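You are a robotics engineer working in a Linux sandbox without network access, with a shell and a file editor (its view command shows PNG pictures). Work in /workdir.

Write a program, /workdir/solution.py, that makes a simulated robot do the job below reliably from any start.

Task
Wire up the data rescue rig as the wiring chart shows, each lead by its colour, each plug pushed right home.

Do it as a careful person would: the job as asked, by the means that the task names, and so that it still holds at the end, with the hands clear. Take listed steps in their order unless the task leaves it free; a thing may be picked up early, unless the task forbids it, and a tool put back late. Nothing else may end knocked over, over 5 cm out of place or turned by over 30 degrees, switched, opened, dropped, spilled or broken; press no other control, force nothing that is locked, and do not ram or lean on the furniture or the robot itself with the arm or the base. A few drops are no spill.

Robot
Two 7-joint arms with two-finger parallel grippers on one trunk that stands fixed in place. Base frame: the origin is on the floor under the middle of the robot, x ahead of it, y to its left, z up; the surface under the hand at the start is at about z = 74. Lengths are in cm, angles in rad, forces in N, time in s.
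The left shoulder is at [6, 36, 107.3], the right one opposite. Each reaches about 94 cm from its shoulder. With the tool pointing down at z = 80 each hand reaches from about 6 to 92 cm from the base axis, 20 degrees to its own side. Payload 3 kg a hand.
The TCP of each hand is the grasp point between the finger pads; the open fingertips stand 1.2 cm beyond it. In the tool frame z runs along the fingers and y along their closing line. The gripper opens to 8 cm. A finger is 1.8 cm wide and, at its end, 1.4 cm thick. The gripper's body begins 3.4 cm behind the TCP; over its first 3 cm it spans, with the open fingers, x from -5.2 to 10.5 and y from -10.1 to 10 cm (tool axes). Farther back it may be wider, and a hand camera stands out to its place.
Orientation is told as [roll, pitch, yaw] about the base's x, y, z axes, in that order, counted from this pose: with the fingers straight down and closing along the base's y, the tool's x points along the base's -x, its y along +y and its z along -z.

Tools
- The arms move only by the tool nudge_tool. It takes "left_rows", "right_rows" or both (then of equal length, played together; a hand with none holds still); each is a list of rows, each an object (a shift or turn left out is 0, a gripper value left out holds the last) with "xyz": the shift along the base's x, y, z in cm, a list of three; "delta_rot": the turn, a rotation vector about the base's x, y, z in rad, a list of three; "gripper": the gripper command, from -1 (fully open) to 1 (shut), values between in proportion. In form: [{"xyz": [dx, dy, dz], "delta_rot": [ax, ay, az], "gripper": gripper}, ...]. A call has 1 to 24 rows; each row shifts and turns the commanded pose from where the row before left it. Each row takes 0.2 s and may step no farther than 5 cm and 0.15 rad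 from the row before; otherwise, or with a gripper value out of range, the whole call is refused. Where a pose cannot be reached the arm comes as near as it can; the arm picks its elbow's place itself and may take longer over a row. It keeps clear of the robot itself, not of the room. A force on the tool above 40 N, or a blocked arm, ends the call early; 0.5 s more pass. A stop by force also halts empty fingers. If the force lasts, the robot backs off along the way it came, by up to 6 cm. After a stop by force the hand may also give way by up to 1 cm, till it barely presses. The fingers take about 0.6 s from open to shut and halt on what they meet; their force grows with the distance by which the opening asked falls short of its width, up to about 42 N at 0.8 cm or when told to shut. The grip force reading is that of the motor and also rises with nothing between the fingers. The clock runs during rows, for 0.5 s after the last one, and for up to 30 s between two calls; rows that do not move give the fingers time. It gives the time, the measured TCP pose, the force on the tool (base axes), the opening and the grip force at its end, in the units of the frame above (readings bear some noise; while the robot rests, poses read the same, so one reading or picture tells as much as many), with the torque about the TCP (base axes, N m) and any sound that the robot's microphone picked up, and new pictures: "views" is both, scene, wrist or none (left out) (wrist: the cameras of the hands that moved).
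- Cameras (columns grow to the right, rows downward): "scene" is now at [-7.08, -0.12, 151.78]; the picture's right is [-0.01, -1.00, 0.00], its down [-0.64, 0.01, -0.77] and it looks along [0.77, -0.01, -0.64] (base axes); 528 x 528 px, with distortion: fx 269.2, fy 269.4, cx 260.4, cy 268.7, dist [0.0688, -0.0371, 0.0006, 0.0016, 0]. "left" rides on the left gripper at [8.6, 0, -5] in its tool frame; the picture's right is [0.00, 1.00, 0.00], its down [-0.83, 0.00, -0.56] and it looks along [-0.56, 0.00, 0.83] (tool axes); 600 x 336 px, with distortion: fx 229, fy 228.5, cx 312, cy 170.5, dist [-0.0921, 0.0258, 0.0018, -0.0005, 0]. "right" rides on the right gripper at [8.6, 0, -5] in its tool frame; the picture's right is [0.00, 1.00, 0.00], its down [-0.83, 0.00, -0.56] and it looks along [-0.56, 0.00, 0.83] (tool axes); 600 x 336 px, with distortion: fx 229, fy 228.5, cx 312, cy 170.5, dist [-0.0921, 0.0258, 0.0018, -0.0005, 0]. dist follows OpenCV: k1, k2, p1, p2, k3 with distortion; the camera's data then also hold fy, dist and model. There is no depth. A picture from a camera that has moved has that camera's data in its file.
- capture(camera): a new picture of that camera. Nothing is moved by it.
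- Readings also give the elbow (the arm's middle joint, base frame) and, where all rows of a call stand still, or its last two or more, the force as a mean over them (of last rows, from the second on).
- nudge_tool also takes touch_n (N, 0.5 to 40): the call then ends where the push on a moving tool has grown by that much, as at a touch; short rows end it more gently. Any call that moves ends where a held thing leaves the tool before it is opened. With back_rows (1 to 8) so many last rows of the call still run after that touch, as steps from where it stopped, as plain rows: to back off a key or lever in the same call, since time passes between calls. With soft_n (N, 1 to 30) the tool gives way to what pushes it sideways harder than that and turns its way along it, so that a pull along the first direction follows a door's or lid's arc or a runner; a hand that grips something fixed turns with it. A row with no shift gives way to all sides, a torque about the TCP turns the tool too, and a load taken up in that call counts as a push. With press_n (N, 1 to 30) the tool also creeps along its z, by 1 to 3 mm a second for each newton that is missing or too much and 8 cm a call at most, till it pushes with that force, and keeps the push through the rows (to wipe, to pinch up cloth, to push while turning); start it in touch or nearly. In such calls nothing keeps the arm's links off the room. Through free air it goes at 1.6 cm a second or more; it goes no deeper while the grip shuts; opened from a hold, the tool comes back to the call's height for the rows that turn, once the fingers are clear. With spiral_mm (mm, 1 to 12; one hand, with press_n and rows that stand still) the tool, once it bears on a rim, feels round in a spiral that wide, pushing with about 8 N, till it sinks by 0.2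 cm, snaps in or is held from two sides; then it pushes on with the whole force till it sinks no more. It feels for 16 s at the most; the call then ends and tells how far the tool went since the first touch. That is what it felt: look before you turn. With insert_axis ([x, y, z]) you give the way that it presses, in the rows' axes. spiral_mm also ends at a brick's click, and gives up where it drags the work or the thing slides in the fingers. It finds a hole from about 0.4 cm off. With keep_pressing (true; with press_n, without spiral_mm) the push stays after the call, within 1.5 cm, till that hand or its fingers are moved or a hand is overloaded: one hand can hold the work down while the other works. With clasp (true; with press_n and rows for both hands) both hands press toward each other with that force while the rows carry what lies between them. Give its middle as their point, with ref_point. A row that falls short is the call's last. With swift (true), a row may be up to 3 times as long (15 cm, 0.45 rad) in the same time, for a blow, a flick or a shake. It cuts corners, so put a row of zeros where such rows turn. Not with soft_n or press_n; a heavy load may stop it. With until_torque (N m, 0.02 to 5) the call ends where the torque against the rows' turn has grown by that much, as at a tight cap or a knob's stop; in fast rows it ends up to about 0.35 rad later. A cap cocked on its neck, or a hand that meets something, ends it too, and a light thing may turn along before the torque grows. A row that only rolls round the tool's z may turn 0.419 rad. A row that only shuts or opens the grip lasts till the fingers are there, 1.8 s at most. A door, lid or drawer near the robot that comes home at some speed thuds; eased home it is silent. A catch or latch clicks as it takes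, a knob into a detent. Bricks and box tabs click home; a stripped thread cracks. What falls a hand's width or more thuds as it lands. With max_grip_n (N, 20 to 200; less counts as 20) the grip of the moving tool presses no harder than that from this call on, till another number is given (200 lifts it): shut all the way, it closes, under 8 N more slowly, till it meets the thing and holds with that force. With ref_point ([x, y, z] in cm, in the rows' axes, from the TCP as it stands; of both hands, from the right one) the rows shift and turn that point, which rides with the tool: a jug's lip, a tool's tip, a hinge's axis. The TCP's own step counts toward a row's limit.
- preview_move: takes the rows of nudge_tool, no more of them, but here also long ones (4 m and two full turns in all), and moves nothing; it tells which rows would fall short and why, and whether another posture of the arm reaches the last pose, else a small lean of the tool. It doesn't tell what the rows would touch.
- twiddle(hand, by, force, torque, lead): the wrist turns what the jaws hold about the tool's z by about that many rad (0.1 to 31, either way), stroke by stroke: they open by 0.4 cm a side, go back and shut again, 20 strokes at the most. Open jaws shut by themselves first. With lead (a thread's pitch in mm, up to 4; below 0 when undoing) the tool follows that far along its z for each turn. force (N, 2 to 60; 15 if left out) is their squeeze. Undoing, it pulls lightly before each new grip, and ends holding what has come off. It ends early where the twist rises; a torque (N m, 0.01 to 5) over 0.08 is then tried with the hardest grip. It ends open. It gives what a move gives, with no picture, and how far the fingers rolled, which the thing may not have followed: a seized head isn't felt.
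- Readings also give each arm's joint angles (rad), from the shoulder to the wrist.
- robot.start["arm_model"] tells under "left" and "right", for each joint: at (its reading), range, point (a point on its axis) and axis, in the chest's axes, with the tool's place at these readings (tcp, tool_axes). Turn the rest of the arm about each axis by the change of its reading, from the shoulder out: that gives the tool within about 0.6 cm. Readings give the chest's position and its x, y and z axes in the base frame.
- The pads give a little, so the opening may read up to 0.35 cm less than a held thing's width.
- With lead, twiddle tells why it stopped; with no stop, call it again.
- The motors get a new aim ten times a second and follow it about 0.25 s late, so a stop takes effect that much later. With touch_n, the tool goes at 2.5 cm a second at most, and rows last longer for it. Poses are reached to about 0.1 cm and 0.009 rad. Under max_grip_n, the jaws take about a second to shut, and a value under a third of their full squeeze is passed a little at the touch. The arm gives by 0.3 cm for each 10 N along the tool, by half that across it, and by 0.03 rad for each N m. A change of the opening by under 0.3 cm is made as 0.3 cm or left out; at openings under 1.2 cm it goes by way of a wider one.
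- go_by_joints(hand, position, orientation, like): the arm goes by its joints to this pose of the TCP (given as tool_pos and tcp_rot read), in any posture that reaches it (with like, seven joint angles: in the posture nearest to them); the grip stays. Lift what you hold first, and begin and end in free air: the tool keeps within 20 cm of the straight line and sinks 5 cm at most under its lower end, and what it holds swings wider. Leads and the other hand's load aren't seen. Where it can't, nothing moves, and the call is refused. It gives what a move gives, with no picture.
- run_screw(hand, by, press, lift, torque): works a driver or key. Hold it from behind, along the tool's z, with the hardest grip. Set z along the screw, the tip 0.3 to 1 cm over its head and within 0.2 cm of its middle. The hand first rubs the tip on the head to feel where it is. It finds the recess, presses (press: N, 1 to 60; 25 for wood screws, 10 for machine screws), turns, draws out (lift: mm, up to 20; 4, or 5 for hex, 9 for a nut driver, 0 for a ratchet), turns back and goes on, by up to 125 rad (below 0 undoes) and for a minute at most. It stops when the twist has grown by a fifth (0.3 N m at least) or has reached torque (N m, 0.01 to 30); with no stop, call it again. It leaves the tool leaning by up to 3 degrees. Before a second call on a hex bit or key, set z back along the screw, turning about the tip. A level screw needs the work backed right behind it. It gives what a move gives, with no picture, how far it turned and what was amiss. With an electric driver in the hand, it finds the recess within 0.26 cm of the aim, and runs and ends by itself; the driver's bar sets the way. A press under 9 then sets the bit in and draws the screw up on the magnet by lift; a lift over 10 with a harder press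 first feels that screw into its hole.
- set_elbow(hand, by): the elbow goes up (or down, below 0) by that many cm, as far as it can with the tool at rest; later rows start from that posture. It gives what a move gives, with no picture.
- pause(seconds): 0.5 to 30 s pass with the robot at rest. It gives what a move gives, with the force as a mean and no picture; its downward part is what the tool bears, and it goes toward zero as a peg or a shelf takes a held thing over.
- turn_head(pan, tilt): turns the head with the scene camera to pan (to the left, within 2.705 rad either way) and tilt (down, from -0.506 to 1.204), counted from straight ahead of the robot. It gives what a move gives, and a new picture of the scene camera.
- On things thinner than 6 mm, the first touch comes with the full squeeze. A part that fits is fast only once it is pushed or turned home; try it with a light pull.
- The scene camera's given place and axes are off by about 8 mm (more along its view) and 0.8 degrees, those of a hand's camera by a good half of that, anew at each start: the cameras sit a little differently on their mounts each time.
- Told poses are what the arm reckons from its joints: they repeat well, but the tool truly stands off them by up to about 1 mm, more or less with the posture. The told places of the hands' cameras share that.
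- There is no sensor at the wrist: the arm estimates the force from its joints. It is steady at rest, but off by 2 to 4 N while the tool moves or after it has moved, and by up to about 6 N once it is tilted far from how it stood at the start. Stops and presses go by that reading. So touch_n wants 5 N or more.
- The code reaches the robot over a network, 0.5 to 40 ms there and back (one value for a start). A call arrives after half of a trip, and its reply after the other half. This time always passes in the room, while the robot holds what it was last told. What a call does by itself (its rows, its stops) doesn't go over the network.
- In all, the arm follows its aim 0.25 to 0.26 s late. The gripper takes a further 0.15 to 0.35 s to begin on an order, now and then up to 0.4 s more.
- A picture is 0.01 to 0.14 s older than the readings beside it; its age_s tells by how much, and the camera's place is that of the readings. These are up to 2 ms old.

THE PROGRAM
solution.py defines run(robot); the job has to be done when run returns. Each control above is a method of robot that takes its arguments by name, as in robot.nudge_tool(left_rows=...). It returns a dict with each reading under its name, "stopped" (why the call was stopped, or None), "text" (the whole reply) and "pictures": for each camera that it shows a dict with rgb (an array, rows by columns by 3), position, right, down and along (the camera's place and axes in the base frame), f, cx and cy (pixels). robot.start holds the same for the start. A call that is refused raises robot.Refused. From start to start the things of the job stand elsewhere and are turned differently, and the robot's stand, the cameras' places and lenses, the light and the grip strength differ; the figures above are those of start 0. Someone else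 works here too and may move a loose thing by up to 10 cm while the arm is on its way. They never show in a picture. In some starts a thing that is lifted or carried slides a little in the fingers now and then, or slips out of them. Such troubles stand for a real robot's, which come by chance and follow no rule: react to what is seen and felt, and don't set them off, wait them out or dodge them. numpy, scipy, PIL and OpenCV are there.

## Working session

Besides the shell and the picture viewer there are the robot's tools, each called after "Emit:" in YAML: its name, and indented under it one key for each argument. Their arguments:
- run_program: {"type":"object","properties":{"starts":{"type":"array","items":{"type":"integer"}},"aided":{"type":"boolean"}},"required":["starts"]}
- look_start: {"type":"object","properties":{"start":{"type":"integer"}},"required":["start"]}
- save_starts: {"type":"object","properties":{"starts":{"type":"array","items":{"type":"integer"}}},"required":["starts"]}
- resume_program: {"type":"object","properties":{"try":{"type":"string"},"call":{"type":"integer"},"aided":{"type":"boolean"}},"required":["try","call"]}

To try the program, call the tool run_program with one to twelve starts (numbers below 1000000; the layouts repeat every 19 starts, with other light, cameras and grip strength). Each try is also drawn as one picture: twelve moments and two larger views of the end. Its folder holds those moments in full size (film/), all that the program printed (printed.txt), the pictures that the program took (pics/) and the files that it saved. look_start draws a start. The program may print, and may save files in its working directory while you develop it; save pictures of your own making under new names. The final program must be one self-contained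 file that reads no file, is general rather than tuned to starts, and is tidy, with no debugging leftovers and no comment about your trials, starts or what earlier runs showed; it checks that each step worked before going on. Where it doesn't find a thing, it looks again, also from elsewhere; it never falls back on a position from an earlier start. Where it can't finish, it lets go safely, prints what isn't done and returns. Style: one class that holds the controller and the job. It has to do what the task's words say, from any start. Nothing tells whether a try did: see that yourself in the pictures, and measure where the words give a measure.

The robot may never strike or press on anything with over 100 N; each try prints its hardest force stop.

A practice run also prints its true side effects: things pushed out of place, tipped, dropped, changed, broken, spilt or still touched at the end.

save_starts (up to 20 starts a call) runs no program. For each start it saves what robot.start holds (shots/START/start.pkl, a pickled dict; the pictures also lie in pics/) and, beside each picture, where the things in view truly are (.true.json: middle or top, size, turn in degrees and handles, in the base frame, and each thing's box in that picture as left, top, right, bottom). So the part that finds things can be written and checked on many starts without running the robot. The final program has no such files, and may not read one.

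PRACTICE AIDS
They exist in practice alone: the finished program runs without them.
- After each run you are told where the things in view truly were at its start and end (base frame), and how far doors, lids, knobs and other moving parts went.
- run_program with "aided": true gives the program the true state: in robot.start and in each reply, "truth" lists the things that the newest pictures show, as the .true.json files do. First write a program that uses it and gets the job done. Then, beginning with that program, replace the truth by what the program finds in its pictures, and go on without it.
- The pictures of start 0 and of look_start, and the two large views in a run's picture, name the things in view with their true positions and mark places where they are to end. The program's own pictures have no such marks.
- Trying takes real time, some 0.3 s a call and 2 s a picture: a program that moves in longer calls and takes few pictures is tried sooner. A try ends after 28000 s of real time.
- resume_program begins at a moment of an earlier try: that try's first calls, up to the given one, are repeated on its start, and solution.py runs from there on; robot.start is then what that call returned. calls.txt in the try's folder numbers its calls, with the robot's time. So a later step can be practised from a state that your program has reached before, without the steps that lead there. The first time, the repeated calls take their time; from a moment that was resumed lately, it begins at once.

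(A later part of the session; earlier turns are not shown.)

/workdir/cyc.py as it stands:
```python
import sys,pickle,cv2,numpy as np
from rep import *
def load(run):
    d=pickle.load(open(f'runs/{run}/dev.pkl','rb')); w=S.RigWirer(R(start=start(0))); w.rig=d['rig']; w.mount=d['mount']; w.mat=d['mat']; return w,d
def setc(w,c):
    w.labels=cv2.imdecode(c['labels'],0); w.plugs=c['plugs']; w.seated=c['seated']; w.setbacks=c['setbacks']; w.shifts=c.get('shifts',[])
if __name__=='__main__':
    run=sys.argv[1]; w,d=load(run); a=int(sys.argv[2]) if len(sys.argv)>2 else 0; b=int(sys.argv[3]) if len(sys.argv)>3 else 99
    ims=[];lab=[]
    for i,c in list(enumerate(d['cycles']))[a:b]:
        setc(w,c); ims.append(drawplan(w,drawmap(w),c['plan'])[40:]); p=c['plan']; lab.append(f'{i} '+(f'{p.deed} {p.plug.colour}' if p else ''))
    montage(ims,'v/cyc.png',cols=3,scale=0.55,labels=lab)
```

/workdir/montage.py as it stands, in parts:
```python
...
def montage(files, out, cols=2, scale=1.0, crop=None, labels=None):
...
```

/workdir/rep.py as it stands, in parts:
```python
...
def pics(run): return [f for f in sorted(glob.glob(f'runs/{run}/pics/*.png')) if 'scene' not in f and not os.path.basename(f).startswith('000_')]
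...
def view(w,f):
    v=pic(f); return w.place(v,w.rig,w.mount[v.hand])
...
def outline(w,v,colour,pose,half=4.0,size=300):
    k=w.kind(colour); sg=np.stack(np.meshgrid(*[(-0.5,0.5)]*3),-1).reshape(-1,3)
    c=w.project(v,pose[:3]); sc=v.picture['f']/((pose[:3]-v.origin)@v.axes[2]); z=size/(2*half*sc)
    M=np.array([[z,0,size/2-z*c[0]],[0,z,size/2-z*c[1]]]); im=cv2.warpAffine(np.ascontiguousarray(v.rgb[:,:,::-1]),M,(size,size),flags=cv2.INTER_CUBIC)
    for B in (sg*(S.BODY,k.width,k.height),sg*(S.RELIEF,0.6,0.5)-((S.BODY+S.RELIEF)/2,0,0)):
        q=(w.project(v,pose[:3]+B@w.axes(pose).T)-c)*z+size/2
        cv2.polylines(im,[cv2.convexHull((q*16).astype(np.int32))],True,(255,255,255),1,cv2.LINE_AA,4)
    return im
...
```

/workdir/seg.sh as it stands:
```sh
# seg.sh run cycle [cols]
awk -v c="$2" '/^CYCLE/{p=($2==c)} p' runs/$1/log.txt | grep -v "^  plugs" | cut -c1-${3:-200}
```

Emit:
run_program:
  starts: [28,29,30,31,32,33,34,35,36,37]

```text
start 28: the program ran to its end; ended at 541 s after 332 calls; force stops 0; side effects: none; picture: runs/013_start28/film.png
truly, at the start (base frame, cm): red lead middle [50.9, 6.2, 74.5]; red plug middle [57.8, 27.1, 74.6], turned -15.0 degrees; red plug middle [46.3, -15.1, 74.6], turned 180.0 degrees; yellow lead middle [45.3, -1.9, 74.3]; yellow plug middle [46.5, 23.6, 74.6], turned -3.0 degrees; yellow plug middle [44.1, -27.4, 74.6], turned 177.0 degrees; blue lead middle [47.2, -14.4, 74.3]; blue plug middle [37.6, 2.7, 72.3], turned 66.0 degrees; blue plug middle [47.0, -35.5, 74.5], turned 167.0 degrees; green lead middle [58.8, -16.5, 74.3]; green plug middle [60.6, 5.7, 74.6], turned -5.0 degrees; green plug middle [57.0, -38.6, 74.6], turned 175.0 degrees; wiring chart middle [86.7,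 -10.7, 87.3], turned -86.0 degrees
truly, at the end (base frame, cm): red lead middle [51.2, 12.4, 75.5]; red plug middle [62.2, 20.3, 77.2], turned -90.0 degrees; red plug middle [62.2, 2.7, 77.2], turned -90.0 degrees; yellow lead middle [50.2, -0.5, 75.6]; yellow plug middle [62.2, 12.7, 77.2], turned -90.0 degrees; yellow plug middle [62.2, -12.8, 77.2], turned -90.0 degrees; blue lead middle [53.9, -10.3, 77.4]; blue plug middle [62.2, -3.7, 77.2], turned 90.0 degrees; blue plug middle [62.2, -17.6, 77.2], turned -90.0 degrees; green lead middle [51.0, -33.4, 75.5]; green plug middle [62.4, -27.2, 77.2], turned -90.0 degrees; green plug middle [62.4, -36.1, 77.2], turned -90.0 degrees; soft brush middle [50.0, 46.3, 79.9], turned -90.0 degrees; swab tube middle [56.6, 46.3, 79.7], turned -90.0 degrees; screen cleaner middle [53.3, 39.7, 79.6], turned -90.0 degrees; lithium cell middle [56.5, -64.7, 75.3], turned -90.0 degrees
Trying again: the green plug stood on its edge
All eight plugs are home.
 0:c-b 1:g-y. 2:g-y. 3:g-b. 4:c-b 5:c-b 6:g-b. 7:r-g 8:d-g. 9:g-g! 10:g-g. 11:r-r 12:d-r. 13:g-r.

start 29: the program ran to its end; ended at 434 s after 273 calls; force stops 0; side effects: none; picture: runs/013_start29/film.png
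truly, at the start (base frame, cm): red lead middle [48.0, 17.3, 74.3]; red plug middle [51.8, 39.0, 74.6], turned -10.0 degrees; red plug middle [44.2, -4.4, 74.6], turned 170.0 degrees; yellow lead middle [52.8, -4.4, 74.3]; yellow plug middle [50.5, 21.0, 74.6], turned 5.0 degrees; yellow plug middle [54.9, -29.9, 74.6], turned -177.0 degrees; blue lead middle [55.5, -1.5, 74.4]; blue plug middle [56.0, 20.3, 74.5], turned 0.0 degrees; blue plug middle [52.6, -23.1, 74.6], turned 172.0 degrees; green lead middle [55.8, -11.9, 74.4]; green plug middle [58.2, 8.7, 74.6], turned 17.0 degrees; green plug middle [47.5, -32.0, 74.6], turned 163.0 degrees; cleaning pen middle [59.9, 49.7, 80.3], turned -90.0 degrees; screen cleaner middle [53.3, 49.7, 79.6], turned -90.0 degrees; swab tube middle [56.6, 56.3, 79.7], turned -90.0 degrees; air blower middle [63.2, 56.3, 80.5], turned -90.0 degrees
truly, at the end (base frame, cm): red lead middle [51.2, 21.6, 75.5]; red plug middle [62.2, 30.3, 77.2], turned -90.0 degrees; red plug middle [62.2, 12.7, 77.2], turned -90.0 degrees; yellow lead middle [54.0, 5.9, 75.2]; yellow plug middle [62.2, 22.7, 77.2], turned -90.0 degrees; yellow plug middle [62.2, -2.8, 77.2], turned -90.0 degrees; blue lead middle [51.0, -0.5, 75.5]; blue plug middle [62.2, 6.3, 77.3], turned -90.0 degrees; blue plug middle [62.2, -7.6, 77.3], turned -90.0 degrees; green lead middle [53.6, -16.5, 75.7]; green plug middle [62.4, -17.2, 77.2], turned -90.0 degrees; green plug middle [62.4, -26.1, 77.2], turned -90.0 degrees; soft brush middle [50.0, 56.3, 79.9], turned -90.0 degrees; screen cleaner middle [53.3, 49.7, 79.6], turned -90.0 degrees; swab tube middle [56.6, 56.3, 79.7], turned -90.0 degrees; cleaning pen middle [59.9, 49.7, 80.3], turned -90.0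 degrees
All eight plugs are home.
 0:g-r. 1:g-y. 2:c-r 3:g-r. 4:d-g. 5:r-y 6:g-g. 7:d-b. 8:g-b. 9:g-y.

start 30: the program ran to its end; ended at 556 s after 345 calls; force stops 0; side effects: none; picture: runs/013_start30/film.png
truly, at the start (base frame, cm): red lead middle [48.4, -1.6, 74.3]; red plug middle [47.8, 20.4, 74.6], turned 2.0 degrees; red plug middle [48.9, -23.6, 74.6], turned -179.0 degrees; yellow lead middle [52.2, 8.0, 74.3]; yellow plug middle [52.3, 33.5, 74.6], turned 0.0 degrees; yellow plug middle [52.3, -17.5, 74.6], turned -180.0 degrees; blue lead middle [61.1, -3.6, 74.2]; blue plug middle [63.4, 18.3, 74.5], turned -6.0 degrees; blue plug middle [58.9, -25.5, 74.5], turned 174.0 degrees; green lead middle [64.2, -15.3, 74.3]; green plug middle [63.2, 6.9, 74.6], turned 2.0 degrees; green plug middle [65.1, -37.5, 74.6], turned -178.0 degrees; cleaning pen middle [64.9, 49.7, 80.3], turned -90.0 degrees; screen cleaner middle [58.3, 49.7, 79.6], turned -90.0 degrees; wiring chart middle [92.4, 9.0, 87.3], turned -97.0 degrees; lithium cell middle [66.7, -54.7, 75.3], turned 90.0 degrees
truly, at the end (base frame, cm): red lead middle [56.2, 21.6, 75.5]; red plug middle [67.2, 30.3, 77.2], turned -90.0 degrees; red plug middle [67.2, 12.7, 77.2], turned -90.0 degrees; yellow lead middle [55.3, 10.1, 75.5]; yellow plug middle [67.2, 22.7, 77.2], turned -90.0 degrees; yellow plug middle [67.2, -2.8, 77.2], turned -90.0 degrees; blue lead middle [56.1, -1.8, 75.5]; blue plug middle [67.2, 6.3, 77.2], turned -90.0 degrees; blue plug middle [67.2, -7.6, 77.2], turned -90.0 degrees; green lead middle [55.9, -23.4, 75.5]; green plug middle [67.4, -17.2, 77.2], turned -90.0 degrees; green plug middle [67.4, -26.1, 77.2], turned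 -90.0 degrees; soft brush middle [55.0, 56.3, 79.9], turned -90.0 degrees; screen cleaner middle [58.3, 49.7, 79.6], turned -90.0 degrees; swab tube middle [61.6, 56.3, 79.7], turned -90.0 degrees; cleaning pen middle [64.9, 49.7, 80.3], turned -90.0 degrees
Trying again: the green plug stood on its edge
Trying again: the green plug stood on its edge
All eight plugs are home.
 0:g-r. 1:g-r. 2:g-y. 3:g-y. 4:r-b 5:d-b. 6:c-b 7:g-b. 8:r-g 9:c-g 10:d-g. 11:g-g! 12:g-g! 13:c-g 14:g-g.

start 31: the program ran to its end; ended at 470 s after 298 calls; force stops 0; side effects: none; picture: runs/013_start31/film.png
truly, at the start (base frame, cm): red lead middle [53.7, 27.1, 74.4]; red plug middle [56.2, 48.9, 74.6], turned -2.0 degrees; red plug middle [47.2, 6.4, 74.6], turned 156.0 degrees; yellow lead middle [54.4, 20.0, 74.3]; yellow plug middle [48.9, 44.9, 74.6], turned 13.0 degrees; yellow plug middle [59.7, -5.0, 74.6], turned -176.0 degrees; blue lead middle [57.0, 10.4, 74.4]; blue plug middle [56.9, 32.0, 74.5], turned 12.0 degrees; blue plug middle [54.4, -11.3, 74.5], turned 176.0 degrees; green lead middle [55.2, 4.6, 74.4]; green plug middle [59.6, 25.9, 74.6], turned -3.0 degrees; green plug middle [50.4, -16.3, 74.6], turned -177.0 degrees; wiring chart middle [85.1, -0.6, 87.3], turned -88.0 degrees; cleaning pen middle [59.9, 59.7, 80.3], turned -90.0 degrees; screen cleaner middle [53.3, 59.7, 79.6], turned -90.0 degrees
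truly, at the end (base frame, cm): red lead middle [51.2, 31.6, 75.2]; red plug middle [62.2, 40.3, 77.1], turned -90.0 degrees; red plug middle [62.2, 22.7, 77.1], turned -90.0 degrees; yellow lead middle [50.5, 19.4, 75.3]; yellow plug middle [62.2, 32.7, 77.2], turned -90.0 degrees; yellow plug middle [62.2, 7.2, 77.2], turned -90.0 degrees; blue lead middle [53.6, 14.3, 76.0]; blue plug middle [62.2, 16.3, 77.3], turned -90.0 degrees; blue plug middle [62.2, 2.4, 77.2], turned -90.0 degrees; green lead middle [50.8, -12.1, 75.5]; green plug middle [62.4, -7.2, 77.2], turned -90.0 degrees; green plug middle [62.4, -16.1, 77.2], turned -90.0 degrees; soft brush middle [50.0, 66.3, 79.9], turned -90.0 degrees; screen cleaner middle [53.3, 59.7, 79.6], turned -90.0 degrees; swab tube middle [56.6, 66.3, 79.7], turned -90.0 degrees; cleaning pen middle [59.9, 59.7, 80.3], turned -90.0 degrees
All eight plugs are home.
 0:g-g. 1:r-g 2:g-g. 3:r-y 4:g-y. 5:r-b 6:d-b. 7:g-b. 8:g-y. 9:c-r 10:d-r. 11:g-r.

start 32: the program ran to its end; ended at 622 s after 381 calls; force stops 0; side effects: none; picture: runs/013_start32/film.png
truly, at the start (base frame, cm): red lead middle [56.2, -1.8, 74.3]; red plug middle [61.2, 19.6, 74.6], turned -12.0 degrees; red plug middle [51.8, -23.4, 74.6], turned 168.0 degrees; yellow lead middle [65.3, 2.9, 74.3]; yellow plug middle [66.3, 28.4, 74.6], turned -2.0 degrees; yellow plug middle [64.5, -22.6, 74.6], turned 178.0 degrees; blue lead middle [55.8, -24.3, 74.2]; blue plug middle [57.5, -2.3, 74.5], turned -6.0 degrees; blue plug middle [54.6, -46.2, 74.5], turned 177.0 degrees; green lead middle [61.6, -13.3, 74.3]; green plug middle [61.0, 8.9, 74.6], turned 2.0 degrees; green plug middle [62.2, -35.5, 74.6], turned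 -178.0 degrees; screen cleaner middle [58.3, 39.7, 79.6], turned -90.0 degrees; cleaning pen middle [64.9, 39.7, 80.3], turned -90.0 degrees; soft brush middle [55.0, 46.3, 79.9], turned -90.0 degrees; lithium cell middle [61.5, -64.7, 75.3], turned -90.0 degrees
truly, at the end (base frame, cm): red lead middle [56.6, 13.1, 75.4]; red plug middle [67.2, 20.3, 77.2], turned -90.0 degrees; red plug middle [67.2, 2.7, 77.2], turned -90.0 degrees; yellow lead middle [55.5, -2.2, 75.3]; yellow plug middle [67.2, 12.7, 77.2], turned -92.0 degrees; yellow plug middle [67.2, -12.8, 77.2], turned -90.0 degrees; blue lead middle [56.2, -9.3, 75.6]; blue plug middle [67.2, -3.7, 77.2], turned -90.0 degrees; blue plug middle [67.2, -17.6, 77.2], turned -90.0 degrees; green lead middle [55.7, -31.5, 75.5]; green plug middle [67.4, -27.2, 77.2], turned -90.0 degrees; green plug middle [67.4, -36.1, 77.2], turned -90.0 degrees; soft brush middle [55.0, 46.3, 79.9], turned -90.0 degrees; swab tube middle [61.6, 46.3, 79.7], turned -90.0 degrees; screen cleaner middle [58.3, 39.7, 79.6], turned -90.0 degrees; lithium cell middle [61.5, -64.7, 75.3], turned -90.0 degrees
All eight plugs are home.
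 0:r-g 1:g-g. 2:r-r 3:g-r. 4:r-g 5:c-g 6:c-r 7:c-r 8:g-g. 9:c-b 10:d-b. 11:g-r. 12:r-y 13:c-y 14:d-y. 15:g-b. 16:r-y 17:g-y.

start 33: the program ran to its end; ended at 494 s after 316 calls; force stops 0; side effects: none; picture: runs/013_start33/film.png
truly, at the start (base frame, cm): red lead middle [48.2, 15.4, 74.3]; red plug middle [46.1, 37.4, 74.6], turned 6.0 degrees; red plug middle [50.5, -6.5, 74.6], turned -171.0 degrees; yellow lead middle [51.0, -4.2, 74.3]; yellow plug middle [50.6, 21.3, 74.6], turned 0.0 degrees; yellow plug middle [51.0, -29.7, 74.6], turned -179.0 degrees; blue lead middle [55.4, -2.3, 74.2]; blue plug middle [56.6, 19.7, 74.5], turned -3.0 degrees; blue plug middle [54.3, -24.3, 74.5], turned 177.0 degrees; green lead middle [59.5, -14.0, 74.3]; green plug middle [58.3, 8.2, 74.6], turned 3.0 degrees; green plug middle [60.8, -36.2, 74.6], turned -177.0 degrees; cleaning pen middle [59.9, 49.7, 80.3], turned -90.0 degrees; wiring chart middle [87.9, 6.7, 87.3], turned -84.0 degrees; lithium cell middle [56.5, -54.7, 75.3], turned -90.0 degrees; screen cleaner middle [53.3, 49.7, 79.6], turned -90.0 degrees
truly, at the end (base frame, cm): red lead middle [51.2, 21.7, 75.5]; red plug middle [62.2, 30.3, 77.2], turned -90.0 degrees; red plug middle [62.2, 12.7, 77.2], turned -90.0 degrees; yellow lead middle [50.9, 8.1, 75.5]; yellow plug middle [62.2, 22.7, 77.2], turned 112.0 degrees; yellow plug middle [62.2, -2.8, 77.2], turned -90.0 degrees; blue lead middle [51.1, -2.0, 75.5]; blue plug middle [62.2, 6.3, 77.2], turned -90.0 degrees; blue plug middle [62.2, -7.6, 77.2], turned -90.0 degrees; green lead middle [50.9, -23.2, 75.5]; green plug middle [62.4, -17.2, 77.2], turned -90.0 degrees; green plug middle [62.4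, -26.1, 77.2], turned -90.0 degrees; soft brush middle [50.0, 56.3, 79.9], turned -90.0 degrees; screen cleaner middle [53.3, 49.7, 79.6], turned -90.0 degrees; swab tube middle [56.6, 56.3, 79.7], turned -90.0 degrees; cleaning pen middle [59.9, 49.7, 80.3], turned -90.0 degrees
Trying again: the green plug stood on its edge
All eight plugs are home.
 0:g-r. 1:g-r. 2:g-y. 3:g-y. 4:r-b 5:d-b. 6:c-b 7:g-b. 8:r-g 9:c-g 10:d-g. 11:g-g! 12:g-g.

start 34: the program ran to its end; ended at 553 s after 347 calls; force stops 0; side effects: none; picture: runs/013_start34/film.png
truly, at the start (base frame, cm): red lead middle [45.2, 12.2, 74.3]; red plug middle [44.7, 34.2, 74.6], turned 1.0 degrees; red plug middle [45.6, -9.8, 74.6], turned -179.0 degrees; yellow lead middle [55.5, -7.0, 74.5]; yellow plug middle [49.4, 16.6, 74.6], turned -3.0 degrees; yellow plug middle [59.0, -31.1, 74.6], turned 168.0 degrees; blue lead middle [55.4, 0.5, 74.2]; blue plug middle [56.6, 22.5, 74.5], turned -3.0 degrees; blue plug middle [54.6, -21.4, 74.5], turned -179.0 degrees; green lead middle [61.0, -21.2, 74.3]; green plug middle [57.4, 0.7, 74.6], turned 6.0 degrees; green plug middle [65.6, -42.9, 74.6], turned -167.0 degrees; cleaning pen middle [59.9, 49.7, 80.3], turned -90.0 degrees; lithium cell middle [56.5, -54.7, 75.3], turned -90.0 degrees
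truly, at the end (base frame, cm): red lead middle [51.2, 21.5, 75.6]; red plug middle [62.2, 30.3, 77.2], turned -90.0 degrees; red plug middle [62.2, 12.7, 77.2], turned -90.0 degrees; yellow lead middle [50.3, 10.4, 75.3]; yellow plug middle [62.2, 22.7, 77.1], turned -90.0 degrees; yellow plug middle [62.2, -2.8, 77.2], turned -90.0 degrees; blue lead middle [51.1, -1.6, 75.4]; blue plug middle [62.2, 6.3, 77.2], turned -90.0 degrees; blue plug middle [62.2, -7.6, 77.1], turned -90.0 degrees; green lead middle [51.6, -19.6, 75.6]; green plug middle [62.4, -17.2, 77.2], turned -90.0 degrees; green plug middle [62.4, -26.1, 77.2], turned -90.0 degrees; soft brush middle [50.0, 56.3, 79.9], turned -90.0 degrees; screen cleaner middle [53.3, 49.7, 79.6], turned -90.0 degrees; swab tube middle [56.6, 56.3, 79.7], turned -90.0 degrees; cleaning pen middle [59.9, 49.7, 80.3], turned -90.0 degrees
All eight plugs are home.
 0:g-r. 1:g-r. 2:g-y. 3:r-y 4:c-y 5:r-g 6:g-g. 7:c-y 8:c-y 9:g-y. 10:d-bx. 11:g-b. 12:c-g 13:c-g 14:g-g.

start 35: the program ran to its end; ended at 589 s after 354 calls; force stops 0; side effects: none; picture: runs/013_start35/film.png
truly, at the start (base frame, cm): red lead middle [48.3, 25.8, 74.3]; red plug middle [45.8, 47.7, 74.6], turned 7.0 degrees; red plug middle [50.8, 4.0, 74.6], turned -172.0 degrees; yellow lead middle [51.9, 17.0, 74.3]; yellow plug middle [56.2, 42.1, 74.6], turned -10.0 degrees; yellow plug middle [47.6, -8.2, 74.6], turned 170.0 degrees; blue lead middle [60.0, 9.5, 74.2]; blue plug middle [60.1, 31.5, 74.5], turned 0.0 degrees; blue plug middle [60.0, -12.5, 74.5], turned 180.0 degrees; green lead middle [56.7, 0.5, 74.3]; green plug middle [62.2, 22.0, 74.7], turned -15.0 degrees; green plug middle [52.6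, -21.3, 74.6], turned 170.0 degrees; cleaning pen middle [59.9, 59.7, 80.3], turned -90.0 degrees; screen cleaner middle [53.3, 59.7, 79.6], turned -90.0 degrees; swab tube middle [56.6, 66.3, 79.7], turned -90.0 degrees; soft brush middle [50.0, 66.3, 79.9], turned -90.0 degrees
truly, at the end (base frame, cm): red lead middle [51.3, 32.9, 75.5]; red plug middle [62.2, 40.3, 77.2], turned -90.0 degrees; red plug middle [62.2, 22.7, 77.2], turned -90.0 degrees; yellow lead middle [51.3, 17.7, 75.4]; yellow plug middle [62.2, 32.7, 77.2], turned -100.0 degrees; yellow plug middle [62.2, 7.3, 77.2], turned -92.0 degrees; blue lead middle [51.3, 11.1, 75.6]; blue plug middle [62.2, 16.3, 77.2], turned -90.0 degrees; blue plug middle [62.2, 2.4, 77.3], turned -90.0 degrees; green lead middle [51.2, -13.9, 75.6]; green plug middle [62.4, -7.2, 77.2], turned -90.0 degrees; green plug middle [62.4, -16.1, 77.2], turned -90.0 degrees; soft brush middle [50.0, 66.3, 79.9], turned -90.0 degrees; screen cleaner middle [53.3, 59.7, 79.6], turned -90.0 degrees; swab tube middle [56.6, 66.3, 79.7], turned -90.0 degrees; cleaning pen middle [59.9, 59.7, 80.3], turned -90.0 degrees
All eight plugs are home.
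 0:g-y. 1:r-y 2:g-y. 3:g-r. 4:r-g 5:d-g. 6:c-g 7:c-r 8:g-g. 9:r-b 10:c-b 11:d-b. 12:c-b 13:g-b. 14:c-r 15:g-r.

start 36: the program ran to its end; ended at 466 s after 295 calls; force stops 0; side effects: none; picture: runs/013_start36/film.png
truly, at the start (base frame, cm): red lead middle [46.0, 13.0, 74.3]; red plug middle [46.4, 35.0, 74.6], turned -1.0 degrees; red plug middle [45.6, -9.0, 74.6], turned 179.0 degrees; yellow lead middle [55.7, 15.3, 74.3]; yellow plug middle [61.2, 40.2, 74.6], turned -12.0 degrees; yellow plug middle [50.3, -9.7, 74.6], turned 168.0 degrees; blue lead middle [49.9, -2.0, 74.2]; blue plug middle [54.3, 19.6, 74.5], turned -11.0 degrees; blue plug middle [45.6, -23.5, 74.5], turned 169.0 degrees; green lead middle [60.8, -5.6, 74.3]; green plug middle [61.1, 16.6, 74.6], turned -1.0 degrees; green plug middle [60.4, -27.8, 74.6], turned 179.0 degrees; cleaning pen middle [59.9, 49.7, 80.3], turned -90.0 degrees; wiring chart middle [88.8, 5.5, 87.3], turned -87.0 degrees; screen cleaner middle [53.3, 49.7, 79.6], turned -90.0 degrees; lithium cell middle [56.5, -54.7, 75.3], turned -90.0 degrees
truly, at the end (base frame, cm): red lead middle [51.2, 22.0, 75.4]; red plug middle [62.2, 30.3, 77.2], turned -90.0 degrees; red plug middle [62.2, 12.7, 77.1], turned -90.0 degrees; yellow lead middle [54.8, 13.8, 75.6]; yellow plug middle [62.2, 22.7, 77.2], turned -90.0 degrees; yellow plug middle [62.2, -2.8, 77.2], turned 92.0 degrees; blue lead middle [51.1, -1.5, 75.4]; blue plug middle [62.1, 6.3, 77.1], turned -90.0 degrees; blue plug middle [62.2, -7.6, 77.2], turned -90.0 degrees; green lead middle [50.9, -23.4, 75.5]; green plug middle [62.4, -17.2, 77.2], turned -90.0 degrees; green plug middle [62.2, -26.1, 77.2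], turned -90.0 degrees; soft brush middle [50.0, 56.3, 79.9], turned -90.0 degrees; screen cleaner middle [53.3, 49.7, 79.6], turned -90.0 degrees; swab tube middle [56.6, 56.3, 79.7], turned -90.0 degrees; cleaning pen middle [59.9, 49.7, 80.3], turned -90.0 degrees
Trying again: the green plug stood on its edge
All eight plugs are home.
 0:g-y. 1:g-r. 2:g-r. 3:g-y. 4:d-b. 5:g-bx. 6:r-g 7:d-g. 8:g-g! 9:c-g 10:g-g.

start 37: the program ran to its end; ended at 835 s after 506 calls; force stops 0; side effects: none; picture: runs/013_start37/film.png
truly, at the start (base frame, cm): red lead middle [54.3, 17.1, 74.3]; red plug middle [55.8, 38.3, 74.6], turned 8.0 degrees; red plug middle [42.8, 1.0, 74.6], turned 118.0 degrees; yellow lead middle [60.8, 8.6, 74.3]; yellow plug middle [61.0, 34.1, 74.6], turned 1.0 degrees; yellow plug middle [62.0, -16.9, 74.6], turned -172.0 degrees; blue lead middle [49.2, 4.2, 74.2]; blue plug middle [54.9, 25.5, 74.5], turned -15.0 degrees; blue plug middle [43.7, -17.1, 74.5], turned 165.0 degrees; green lead middle [58.5, -5.8, 74.3]; green plug middle [54.3, 15.9, 74.7], turned 11.0 degrees; green plug middle [61.0, -27.9, 74.6], turned -179.0 degrees; cleaning pen middle [59.9, 54.7, 80.3], turned -90.0 degrees; screen cleaner middle [53.3, 54.7, 79.6], turned -90.0 degrees; lithium cell middle [56.5, -49.7, 75.3], turned -90.0 degrees; wiring chart middle [87.3, 9.8, 87.3], turned -92.0 degrees
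truly, at the end (base frame, cm): red lead middle [51.3, 27.8, 75.6]; red plug middle [62.2, 35.3, 77.2], turned -90.0 degrees; red plug middle [62.2, 17.7, 77.2], turned -90.0 degrees; yellow lead middle [50.5, 16.1, 75.2]; yellow plug middle [62.2, 27.7, 77.2], turned -90.0 degrees; yellow plug middle [62.2, 2.2, 77.2], turned -90.0 degrees; blue lead middle [52.3, 7.7, 75.5]; blue plug middle [62.1, 11.4, 77.1], turned -92.0 degrees; blue plug middle [62.2, -2.6, 77.2], turned -90.0 degrees; green lead middle [50.9, -18.3, 75.6]; green plug middle [62.4, -12.2, 77.2], turned -90.0 degrees; green plug middle [62.4, -21.1, 77.2], turned -90.0 degrees; soft brush middle [50.0, 61.3, 79.9], turned -90.0 degrees; screen cleaner middle [53.3, 54.7, 79.6], turned -90.0 degrees; swab tube middle [56.6, 61.3, 79.7], turned -90.0 degrees; cleaning pen middle [59.9, 54.7, 80.3], turned -90.0 degrees
Trying again: the green cord is not in the fingers
Trying again: the yellow plug has slipped
Trying again: stopped in row 2 (left hand): the held thing left the tool; the commanded pose is now the measured one
Trying again: the left hand did not get down to its place
All eight plugs are home.
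 0:g-b. 1:r-b 2:g-b. 3:r-g 4:r-g 5:d-g. 6:c-g! 7:c-g 8:g-g. 9:r-y 10:c-y 11:d-y. 12:c-y 13:g-y! againx 14:g-y. 15:c-r! againx 16:c-r! 17:c-r 18:c-r 19:c-r 20:d-r. 21:c-r 22:c-r 23:g-r.
```

```bash
cd /workdir && grep "^CYCLE" runs/013_start36/log.txt | cut -c1-170 | tail -8; bash seg.sh 013_start36 7 150 | cut -c1-110| tail -14;  bash seg.sh 013_start36 5 150 | cut -c1-118 | tail -32
```

```text
CYCLE 4 t 192.1 pic 34 cpu 0.0 seats y-0.09/0.10 r-0.02/0.13 r-0.03/0.14 y-0.07/0.12
CYCLE 5 t 241.8 pic 40 cpu 0.0 seats y-0.04/0.10 r0.05/0.13 r-0.04/0.13 y-0.04/0.13 b-0.09/0.21
CYCLE 6 t 290.4 pic 47 cpu 0.3 seats y-0.08/0.10 r-0.03/0.12 r-0.03/0.14 y-0.07/0.12 b-0.12/0.21 b-0.07/0.14
CYCLE 7 t 313.4 pic 51 cpu 0.0 seats y-0.10/0.10 r-0.03/0.12 r-0.01/0.13 y-0.10/0.13 b-0.14/0.18 b0.00/0.13
CYCLE 8 t 377.4 pic 57 cpu 0.0 seats y-0.07/0.10 r0.00/0.13 r-0.11/0.13 y-0.09/0.11 b-0.14/0.23 b-0.11/0.14 g0.10/0.11
CYCLE 9 t 399.0 pic 62 cpu 0.3 seats y-0.08/0.10 r-0.03/0.13 r-0.07/0.13 y-0.07/0.11 b-0.12/0.21 b-0.10/0.15 g0.12/0.11
CYCLE 10 t 422.9 pic 66 cpu 0.0 seats y-0.05/0.11 r0.00/0.14 r-0.08/0.12 y-0.04/0.11 b-0.12/0.21 b-0.08/0.14 g0.11/0.10
CYCLE 11 t 462.7 pic 72 cpu 0.0 seats y-0.07/0.10 r-0.01/0.12 r-0.01/0.13 y-0.06/0.11 b-0.11/0.22 b-0.09/0.15 g0.09/0.10 g-0.07/0.09
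     355.8 right [ -2.7  -26.15   4.02  -0.23  -5.79   0.09] lag [ 0.61  0.07 -0.15] F [-2. -1.  0.] 1.41 [ 2.
     356.7 right [ -2.6  -26.13   4.03  -0.23  -5.67  -0.02] lag [ 0.76  0.05 -0.16] F [-5. -1.  0.] 1.41 [ 2.
     357.7 right [ -2.34 -26.15   4.02  -0.23  -5.67   0.09] lag [ 0.75  0.06 -0.15] F [-5.  1.  0.] 1.41 [ 2.
     358.6 right [ -2.21 -26.12   4.02  -0.29  -5.61  -0.02] lag [ 0.87  0.03 -0.15] F [-9. -1.  1.] 1.41 [ 2.
     359.5 right [ -2.11 -26.12   4.01  -0.23  -5.5    0.09] lag [ 1.02  0.03 -0.14] F [-14.  -0.   2.] 1.41 [
     360.4 right [ -1.77 -26.11   4.02  -0.23  -5.61  -0.02] lag [ 0.93  0.02 -0.15] F [-10.  -0.   1.] 1.41 [
     361.4 right [ -1.59 -26.11   4.01  -0.23  -5.5    0.09] lag [ 1.    0.02 -0.14] F [-13.  -1.   2.] 1.41 [
     362.3 right [ -1.59 -26.11   4.02  -0.29  -5.39   0.09] lag [ 1.25  0.02 -0.15] F [-21.  -2.   4.] 1.41 [
     363.6 right [ -1.82 -26.17   3.99  -0.11  -5.9    0.09] lag [ 0.33  0.08 -0.12] F [ 8.  1. -3.] 1.41 [ 2.
   push (True, np.float64(0.8541184100273591))
     grip right 2.5 0.0  
     366.7 right [ -2.14 -26.16  16.22  -0.17  -5.79   0.09] lag [ 0.65  0.07 -0.22] F [ 0. -1. -1.] 2.5 [ 2.2
   straighten right
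     367.8 right [ -2.07 -26.2   26.05  -0.17  -5.73   0.09] lag [ 0.58  0.11 -0.05] F [0. 0. 0.] 2.5 [ 2.  -0
     246.2 left [-26.61  56.87  30.04   0.29   0.11   0.09] lag [-0.02  0.05 -0.04] F [-4.  3. -1.] 8.0 [-0.2 -0.5 -0.
     249.8 right [-11.72  13.77   9.19  -0.23  10.03  82.31] lag [ 0.45 -0.05 -0.19] F [-1. -2. -2.] 2.72 [ 0.9  0.8 -
   fit pic 44 blue guess [-11.76  10.25   0.5    0.     0.    82.13] -> [-11.84  10.24   0.5    0.     0.    81.94] 0.
     251.0 right [-12.29   9.9    9.21  -0.17  -6.13  82.08] lag [ 0.4  -0.01 -0.21] F [0. 1. 1.] 2.72 [ 0.7  0.6  0.1
     252.2 right [-12.25   9.9    4.41  -0.17  -6.02  82.14] lag [ 0.36 -0.01 -0.1 ] F [ 0. -1.  0.] 2.72 [ 0.7  0.7  
     254.9 right [-11.9    9.94   1.8   -0.17  -6.02  82.14] lag [ 0.38 -0.05 -0.19] F [ 0. -0. -0.] 2.72 [ 0.7  0.8  
     grip right 1.57 33.3  
     263.5 right [-7.05  6.26  4.71 -0.29 -6.13  0.38] lag [ 0.43  0.04 -0.18] F [-1. -2. -0.] 1.6 [ 1.   0.7 -0.3  1.
   fit pic 45 blue guess [-6.73  6.26  3.38 -0.11 -0.11  0.36] -> [-6.73  6.34  3.78 -0.11  2.58  0.36] 0.14
   socket dock DATA None
     264.8 right [-4.11  6.19  4.32 -0.17 -8.59  0.09] lag [ 0.44  0.04 -0.2 ] F [-1. -1. -1.] 1.6 [ 1.   0.8 -0.3  1.
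     265.7 right [-3.4   6.26  4.11 -0.17 -8.59  0.09] lag [ 0.48  0.01 -0.2 ] F [ 0. -0. -2.] 1.6 [ 1.   0.8 -0.3  1.
     267.2 right [-3.25  6.42  4.06 -0.4  -7.79  0.15] lag [ 1.38 -0.15 -0.15] F [-23.  -6.   3.] 1.57 [ 0.9  0.8 -0.3
     268.1 right [-3.16  6.43  3.89 -0.52 -7.51  0.26] lag [ 1.54 -0.16  0.02] F [-27.  -5.   2.] 1.57 [ 0.9  0.8 -0.3
     269.1 right [-3.12  6.44  3.85 -0.52 -7.51  0.26] lag [ 1.62 -0.17  0.06] F [-27.  -5.   2.] 1.57 [ 0.9  0.8 -0.3
     270.0 right [-3.02  6.42  3.75 -0.52 -7.39  0.26] lag [ 1.64 -0.15  0.16] F [-28.  -5.   1.] 1.57 [ 0.9  0.8 -0.3
     271.5 right [-3.37  6.23  4.08 -0.29 -8.71  0.26] lag [ 0.45  0.04 -0.17] F [ 0. -0. -0.] 1.57 [ 1.   0.8 -0.3  1
   push (False, np.float64(-0.8000812746050605))
     272.6 right [-4.07  6.18  4.27 -0.29 -8.71  0.26] lag [ 0.4   0.05 -0.15] F [-1.  0. -0.] 1.57 [ 1.   0.8 -0.3  1
   fit pic 46 blue guess [-3.35  6.25  3.35 -0.11  0.01  0.25] -> [ -3.35   6.25   3.17  -0.11 -10.72   0.25] 0.13
     273.9 right [-4.27  6.27  4.46 -0.23  0.11  0.32] lag [ 0.43 -0.04 -0.15] F [ 2. -0.  1.] 1.57 [ 0.9  0.8 -0.2  1
     274.8 right [-3.6   6.18  4.34 -0.23  0.11  0.32] lag [ 0.48  0.02 -0.17] F [ 1. -1.  1.] 1.57 [ 0.9  0.8 -0.2  1
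     276.4 right [-2.66  6.28  4.38 -0.29  0.23  0.38] lag [ 0.59 -0.08 -0.21] F [-5. -2.  2.] 1.57 [ 0.9  0.9 -0.2  1
     277.3 right [-2.61  6.3   4.37 -0.29  0.29  0.26] lag [ 0.79 -0.1  -0.2 ] F [-10.  -3.   3.] 1.57 [ 0.9  0.9 -0.2
     278.2 right [-2.45  6.27  4.37 -0.29  0.4   0.38] lag [ 0.88 -0.07 -0.2 ] F [-12.  -3.   3.] 1.57 [ 0.9  0.9 -0.2
     279.1 right [-2.35  6.3   4.38 -0.4   0.57  0.38] lag [ 1.03 -0.1  -0.21] F [-16.  -4.   4.] 1.57 [ 0.8  0.9 -0.2
     280.1 right [-1.97  6.29  4.4  -0.34  0.52  0.38] lag [ 0.9  -0.09 -0.23] F [-12.  -3.   3.] 1.57 [ 0.8  0.9 -0.2
     281.0 right [-1.96  6.29  4.41 -0.4   0.74  0.38] lag [ 1.14 -0.09 -0.24] F [-20.  -5.   7.] 1.57 [ 0.8  0.9 -0.2
     282.3 right [-2.04  6.26  4.38 -0.11 -0.11  0.49] lag [ 0.18 -0.06 -0.21] F [ 7.  3. -3.] 1.57 [ 0.8  0.9 -0.2  1
   push (True, np.float64(0.4583682652576184))
     grip right 2.69 0.0  
     285.4 right [-2.34  6.19 16.12 -0.11 -0.11  0.49] lag [ 0.48  0.01 -0.12] F [ 0. -2. -0.] 2.69 [ 0.9  0.6 -0.3  1
```

```bash
cd /workdir && bash seg.sh 013_start34 10 150 | grep "fit\|socket\|push\|grip" | cut -c1-140; bash seg.sh 013_start37 13 150 | cut -c1-125 | sed -n 2,16p; python - <<'EOF'
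from cyc import *
ims=[]
for run,ns in (('013_start36',(45,46)),('013_start34',(None,)),('013_start37',(None,))):
    w,d=load(run); F=pics(run)
    if ns==(None,):
        c=d['cycles'][10 if '34' in run else 13]['pic']; ns=(c+5,c+6) if '34' in run else (c+4,c+5)
    for n in ns:
        f=[f for f in d['fits'] if f[0]==n][0]; v=view(w,F[n]); ims.append(outline(w,v,f[1],f[2],size=250)); ims.append(outline(w,v,f[1],f[3],size=250))
montage(ims,'v/a.png',cols=6)
EOF
python cyc.py 013_start37 9 24
```

```text
  PLAN grasp blue [ -18.08  -10.78    0.5     0.      0.   -102.34] cost 0.9 {'socket': 'cloner SOURCE', 'hand': 'left', 'gap': 0.15, 'draw'
   fit pic 64 blue guess [ -18.08  -10.78    0.5     0.      0.   -102.34] -> [ -18.07  -10.64    0.5     0.      0.   -102.21] 0.09
     grip left 1.62 27.7  
   fit pic 65 blue guess [-6.07 -7.67  3.18 -0.28 -0.17  0.07] -> [-6.07 -7.68  3.08 -0.28  2.83  0.07] 0.09
   socket cloner SOURCE None
   push (False, np.float64(0.14657131005961155))
   fit pic 66 blue guess [-2.99 -7.67  3.19 -0.06 -0.06  0.09] -> [-2.99 -7.67  3.06 -0.06 -1.89  0.09] 0.12
   push (True, np.float64(1.1000589143173338))
     grip left 2.69 0.1  
  PLAN grasp yellow [ -7.96   6.22   0.6    0.     0.   -33.91] cost 6.5 {'socket': 'cloner 19 V', 'hand': 'left', 'gap': 0.4
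     451.9 right [-26.4  -62.04  30.01   0.52   0.4    0.02] lag [-0.06  0.12 -0.01] F [ 1. -1.  0.] 7.99 [ 0.2 -0.6 -0.7  2.
     454.5 left [ -5.17   4.21   9.03  -0.17  10.08 -33.38] lag [ 0.11  0.06 -0.03] F [-0. -0.  0.] 2.16 [-0.2  0.7  0.7  1.9
   fit pic 76 yellow guess [ -7.96   6.22   0.6    0.     0.   -33.91] -> [ -7.85   6.28   0.6    0.     0.   -34.19] 0.14
     455.7 left [ -8.17   6.47   9.07  -0.29  -6.13 -33.78] lag [ 0.03  0.   -0.07] F [ 1. -1.  1.] 2.16 [-0.3  0.5  0.7  2.2
     457.6 left [ -8.26   6.38   4.34  -0.4   -5.96 -33.84] lag [ 0.12  0.09 -0.03] F [0. 1. 2.] 2.16 [-0.2  0.6  0.6  2.2 -0
     460.1 left [ -8.09   6.51   1.96  -0.4   -6.07 -33.78] lag [ 0.07  0.06 -0.28] F [ 2. -0.  8.] 2.16 [-0.1  0.7  0.5  2.2
     grip left 1.27 28.8  
     470.4 left [-6.82 -2.85  4.52 -0.8  -6.3   0.25] lag [ 0.2   0.05 -0.01] F [-1.  1.  1.] 1.11 [ 0.1  0.7  0.5  2.  -0.7 
   fit pic 77 yellow guess [-6.49 -2.85  3.21 -0.28 -0.11  0.22] -> [-6.49 -2.53  3.72 -0.28 -2.67  0.22] 0.62
  TROUBLE the yellow plug has slipped
     473.8 left [-13.57  -2.9    5.57  -0.4   -5.79   0.14] lag [ 0.07  0.1  -0.06] F [-0. -1.  0.] 1.11 [ 0.2  0.6  0.5  2.2
     475.4 left [-13.63  -2.79   3.96  -0.4   -5.9    0.25] lag [0. 0. 0.] F [-0.  1.  1.] 1.11 [ 0.2  0.6  0.4  2.2 -0.7  0.
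     grip left 2.3 0.0  
     478.0 left [-13.69  -2.81  15.99  -0.52  -5.9    0.25] lag [0.06 0.02 0.01] F [-0. -1. -2.] 2.3 [ 0.   0.3  0.6  2.2 -0.
```

View /workdir/v/a.png

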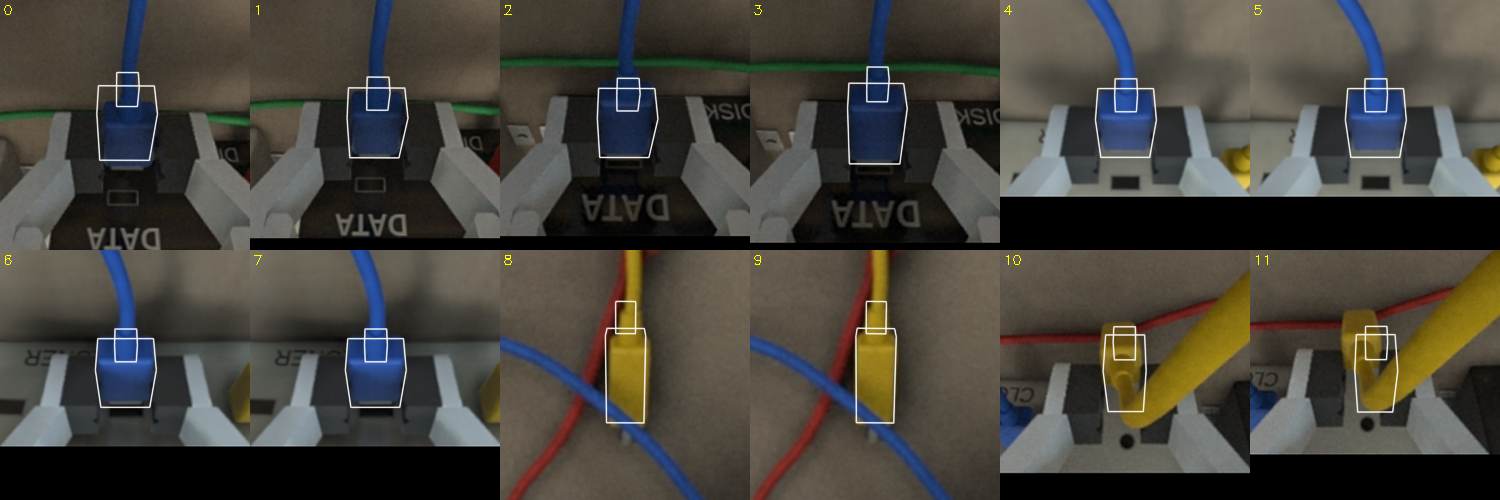

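View /workdir/v/cyc.png

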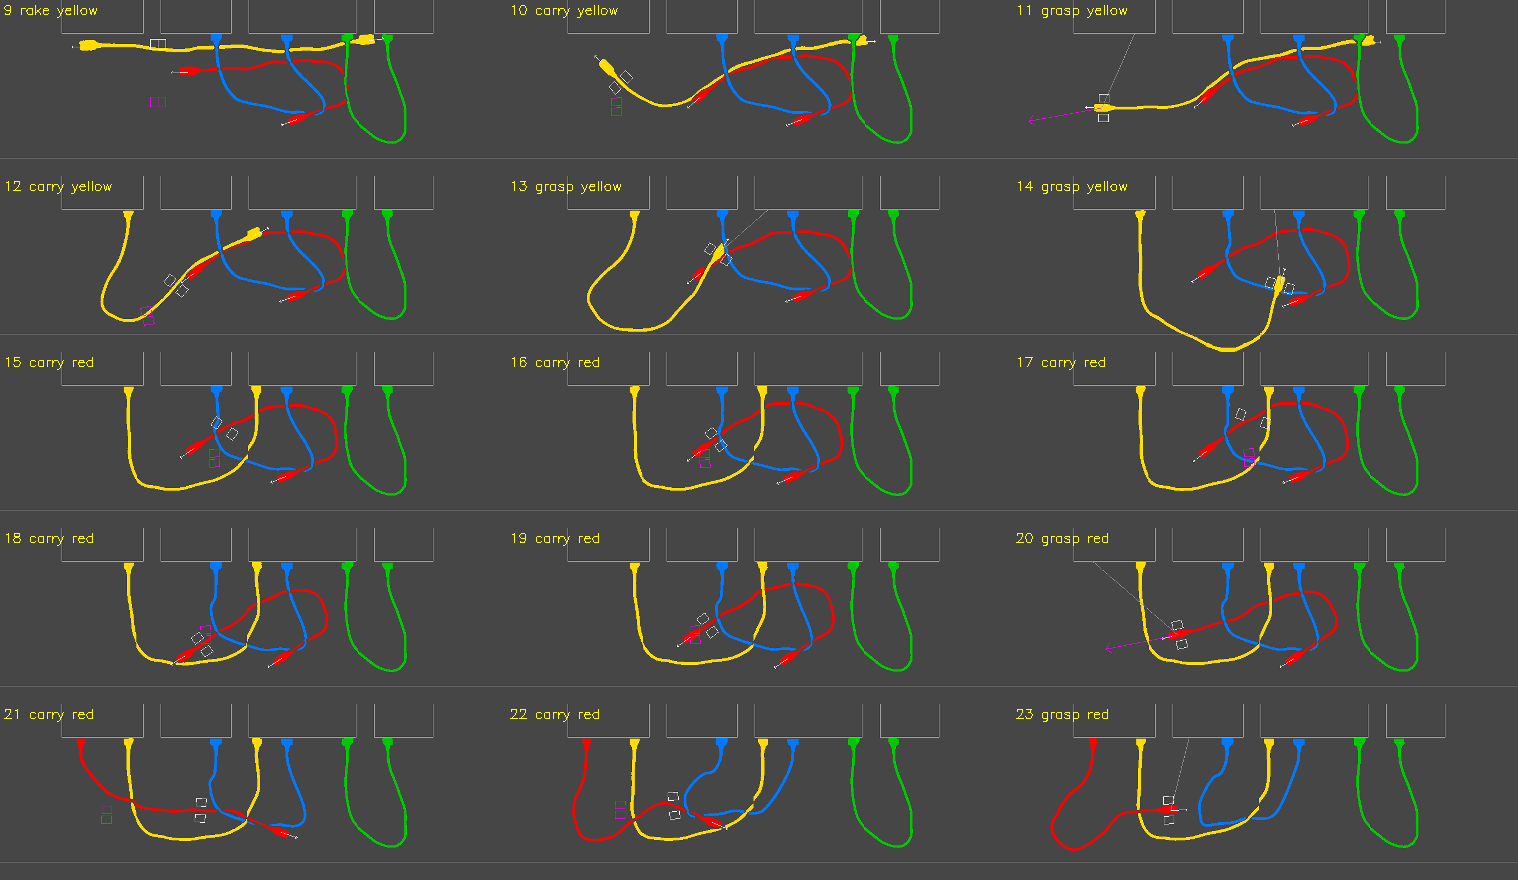

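```bash
cd /workdir && python cyc.py 013_start37 0 9; grep -h "socket " runs/01[23]*/log.txt | grep -v PLAN | awk '{k=$2" "$3; n[k]++; if($4=="None")m[k]++} END{for(k in n)print k,n[k],m[k]+0}'; bash seg.sh 013_start34 10 150 | cut -c1-112 | sed -n 14,34p
```

```text
supply 12 18 0
dock DATA 18 8
dock 12 18 0
cloner SOURCE 18 2
supply 19 18 0
cloner 19 21 0
store LAN 18 4
cloner LAN 18 3
   socket cloner SOURCE None
     389.7 left [-3.41 -7.61  4.17  0.   -5.79  0.1 ] lag [-0.22  0.02  0.  ] F [ 0. -2. -1.] 1.6 [ 0.7  0.8  0.
     390.6 left [-3.32 -7.63  4.18  0.   -5.79  0.1 ] lag [-0.23  0.06 -0.01] F [-0. -2. -1.] 1.6 [ 0.7  0.8  0.
     392.2 left [-2.87 -7.75  4.14  0.17 -5.39  0.1 ] lag [0.37 0.18 0.03] F [-16.   3.   3.] 1.6 [ 0.7  0.8  0.
     393.1 left [-2.86 -7.8   4.1   0.52 -5.1  -0.13] lag [0.61 0.23 0.07] F [-23.   2.   4.] 1.6 [ 0.7  0.8  0.
     394.0 left [-2.84 -7.81  4.05  0.57 -4.93 -0.01] lag [0.84 0.24 0.12] F [-28.   5.   5.] 1.6 [ 0.7  0.8  0.
     394.9 left [-2.75 -7.83  3.95  0.63 -4.81 -0.07] lag [0.87 0.26 0.22] F [-27.   4.   3.] 1.6 [ 0.7  0.8  0.
     395.8 left [-2.7  -7.82  3.9   0.63 -4.7  -0.07] lag [0.93 0.25 0.27] F [-28.   4.   3.] 1.58 [ 0.7  0.8  0
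     396.9 left [-2.71 -7.77  3.95  0.34 -5.33 -0.13] lag [0.11 0.2  0.22] F [-9. -1. -2.] 1.58 [ 0.7  0.8  0.  
   push (False, np.float64(0.14657131005961155))
     398.1 left [-3.39 -7.66  4.16  0.17 -5.79  0.1 ] lag [-0.24  0.07  0.01] F [ 0. -1. -2.] 1.58 [ 0.7  0.8  0
   fit pic 66 blue guess [-2.99 -7.67  3.19 -0.06 -0.06  0.09] -> [-2.99 -7.67  3.06 -0.06 -1.89  0.09] 0.12
     399.1 left [-3.48 -7.66  4.15  0.17 -5.79  0.1 ] lag [-0.22  0.07  0.02] F [-0.  0. -2.] 1.58 [ 0.7  0.8  0
     400.1 left [-3.37 -7.57  4.12  0.17 -5.79  0.1 ] lag [-0.25  0.06  0.07] F [-0. -1. -1.] 1.58 [ 0.7  0.8  0
     401.6 left [-2.53 -7.63  4.26  0.17 -5.79 -0.01] lag [-0.04  0.12 -0.07] F [-5. -0.  0.] 1.58 [ 0.7  0.8  0
     402.5 left [-2.46 -7.64  4.27  0.29 -5.67  0.1 ] lag [ 0.14  0.13 -0.08] F [-9.  2.  3.] 1.58 [ 0.7  0.8  0
     403.4 left [-2.28 -7.62  4.27  0.29 -5.61  0.1 ] lag [ 0.21  0.11 -0.08] F [-12.   2.   5.] 1.58 [ 0.7  0.8
     404.3 left [-1.9  -7.63  4.27  0.29 -5.61  0.1 ] lag [ 0.08  0.12 -0.08] F [-9.  2.  3.] 1.58 [ 0.7  0.8  0
     405.2 left [-1.84 -7.66  4.29  0.4  -5.5  -0.01] lag [ 0.27  0.15 -0.1 ] F [-14.   3.   4.] 1.58 [ 0.7  0.9
     406.2 left [-1.82 -7.66  4.3   0.52 -5.27 -0.01] lag [ 0.5   0.15 -0.11] F [-21.   5.   6.] 1.58 [ 0.7  0.9
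     407.1 left [-1.83 -7.65  4.29  0.34 -5.5  -0.13] lag [ 0.11  0.14 -0.1 ] F [-10.   1.   2.] 1.58 [ 0.7  0.9
```

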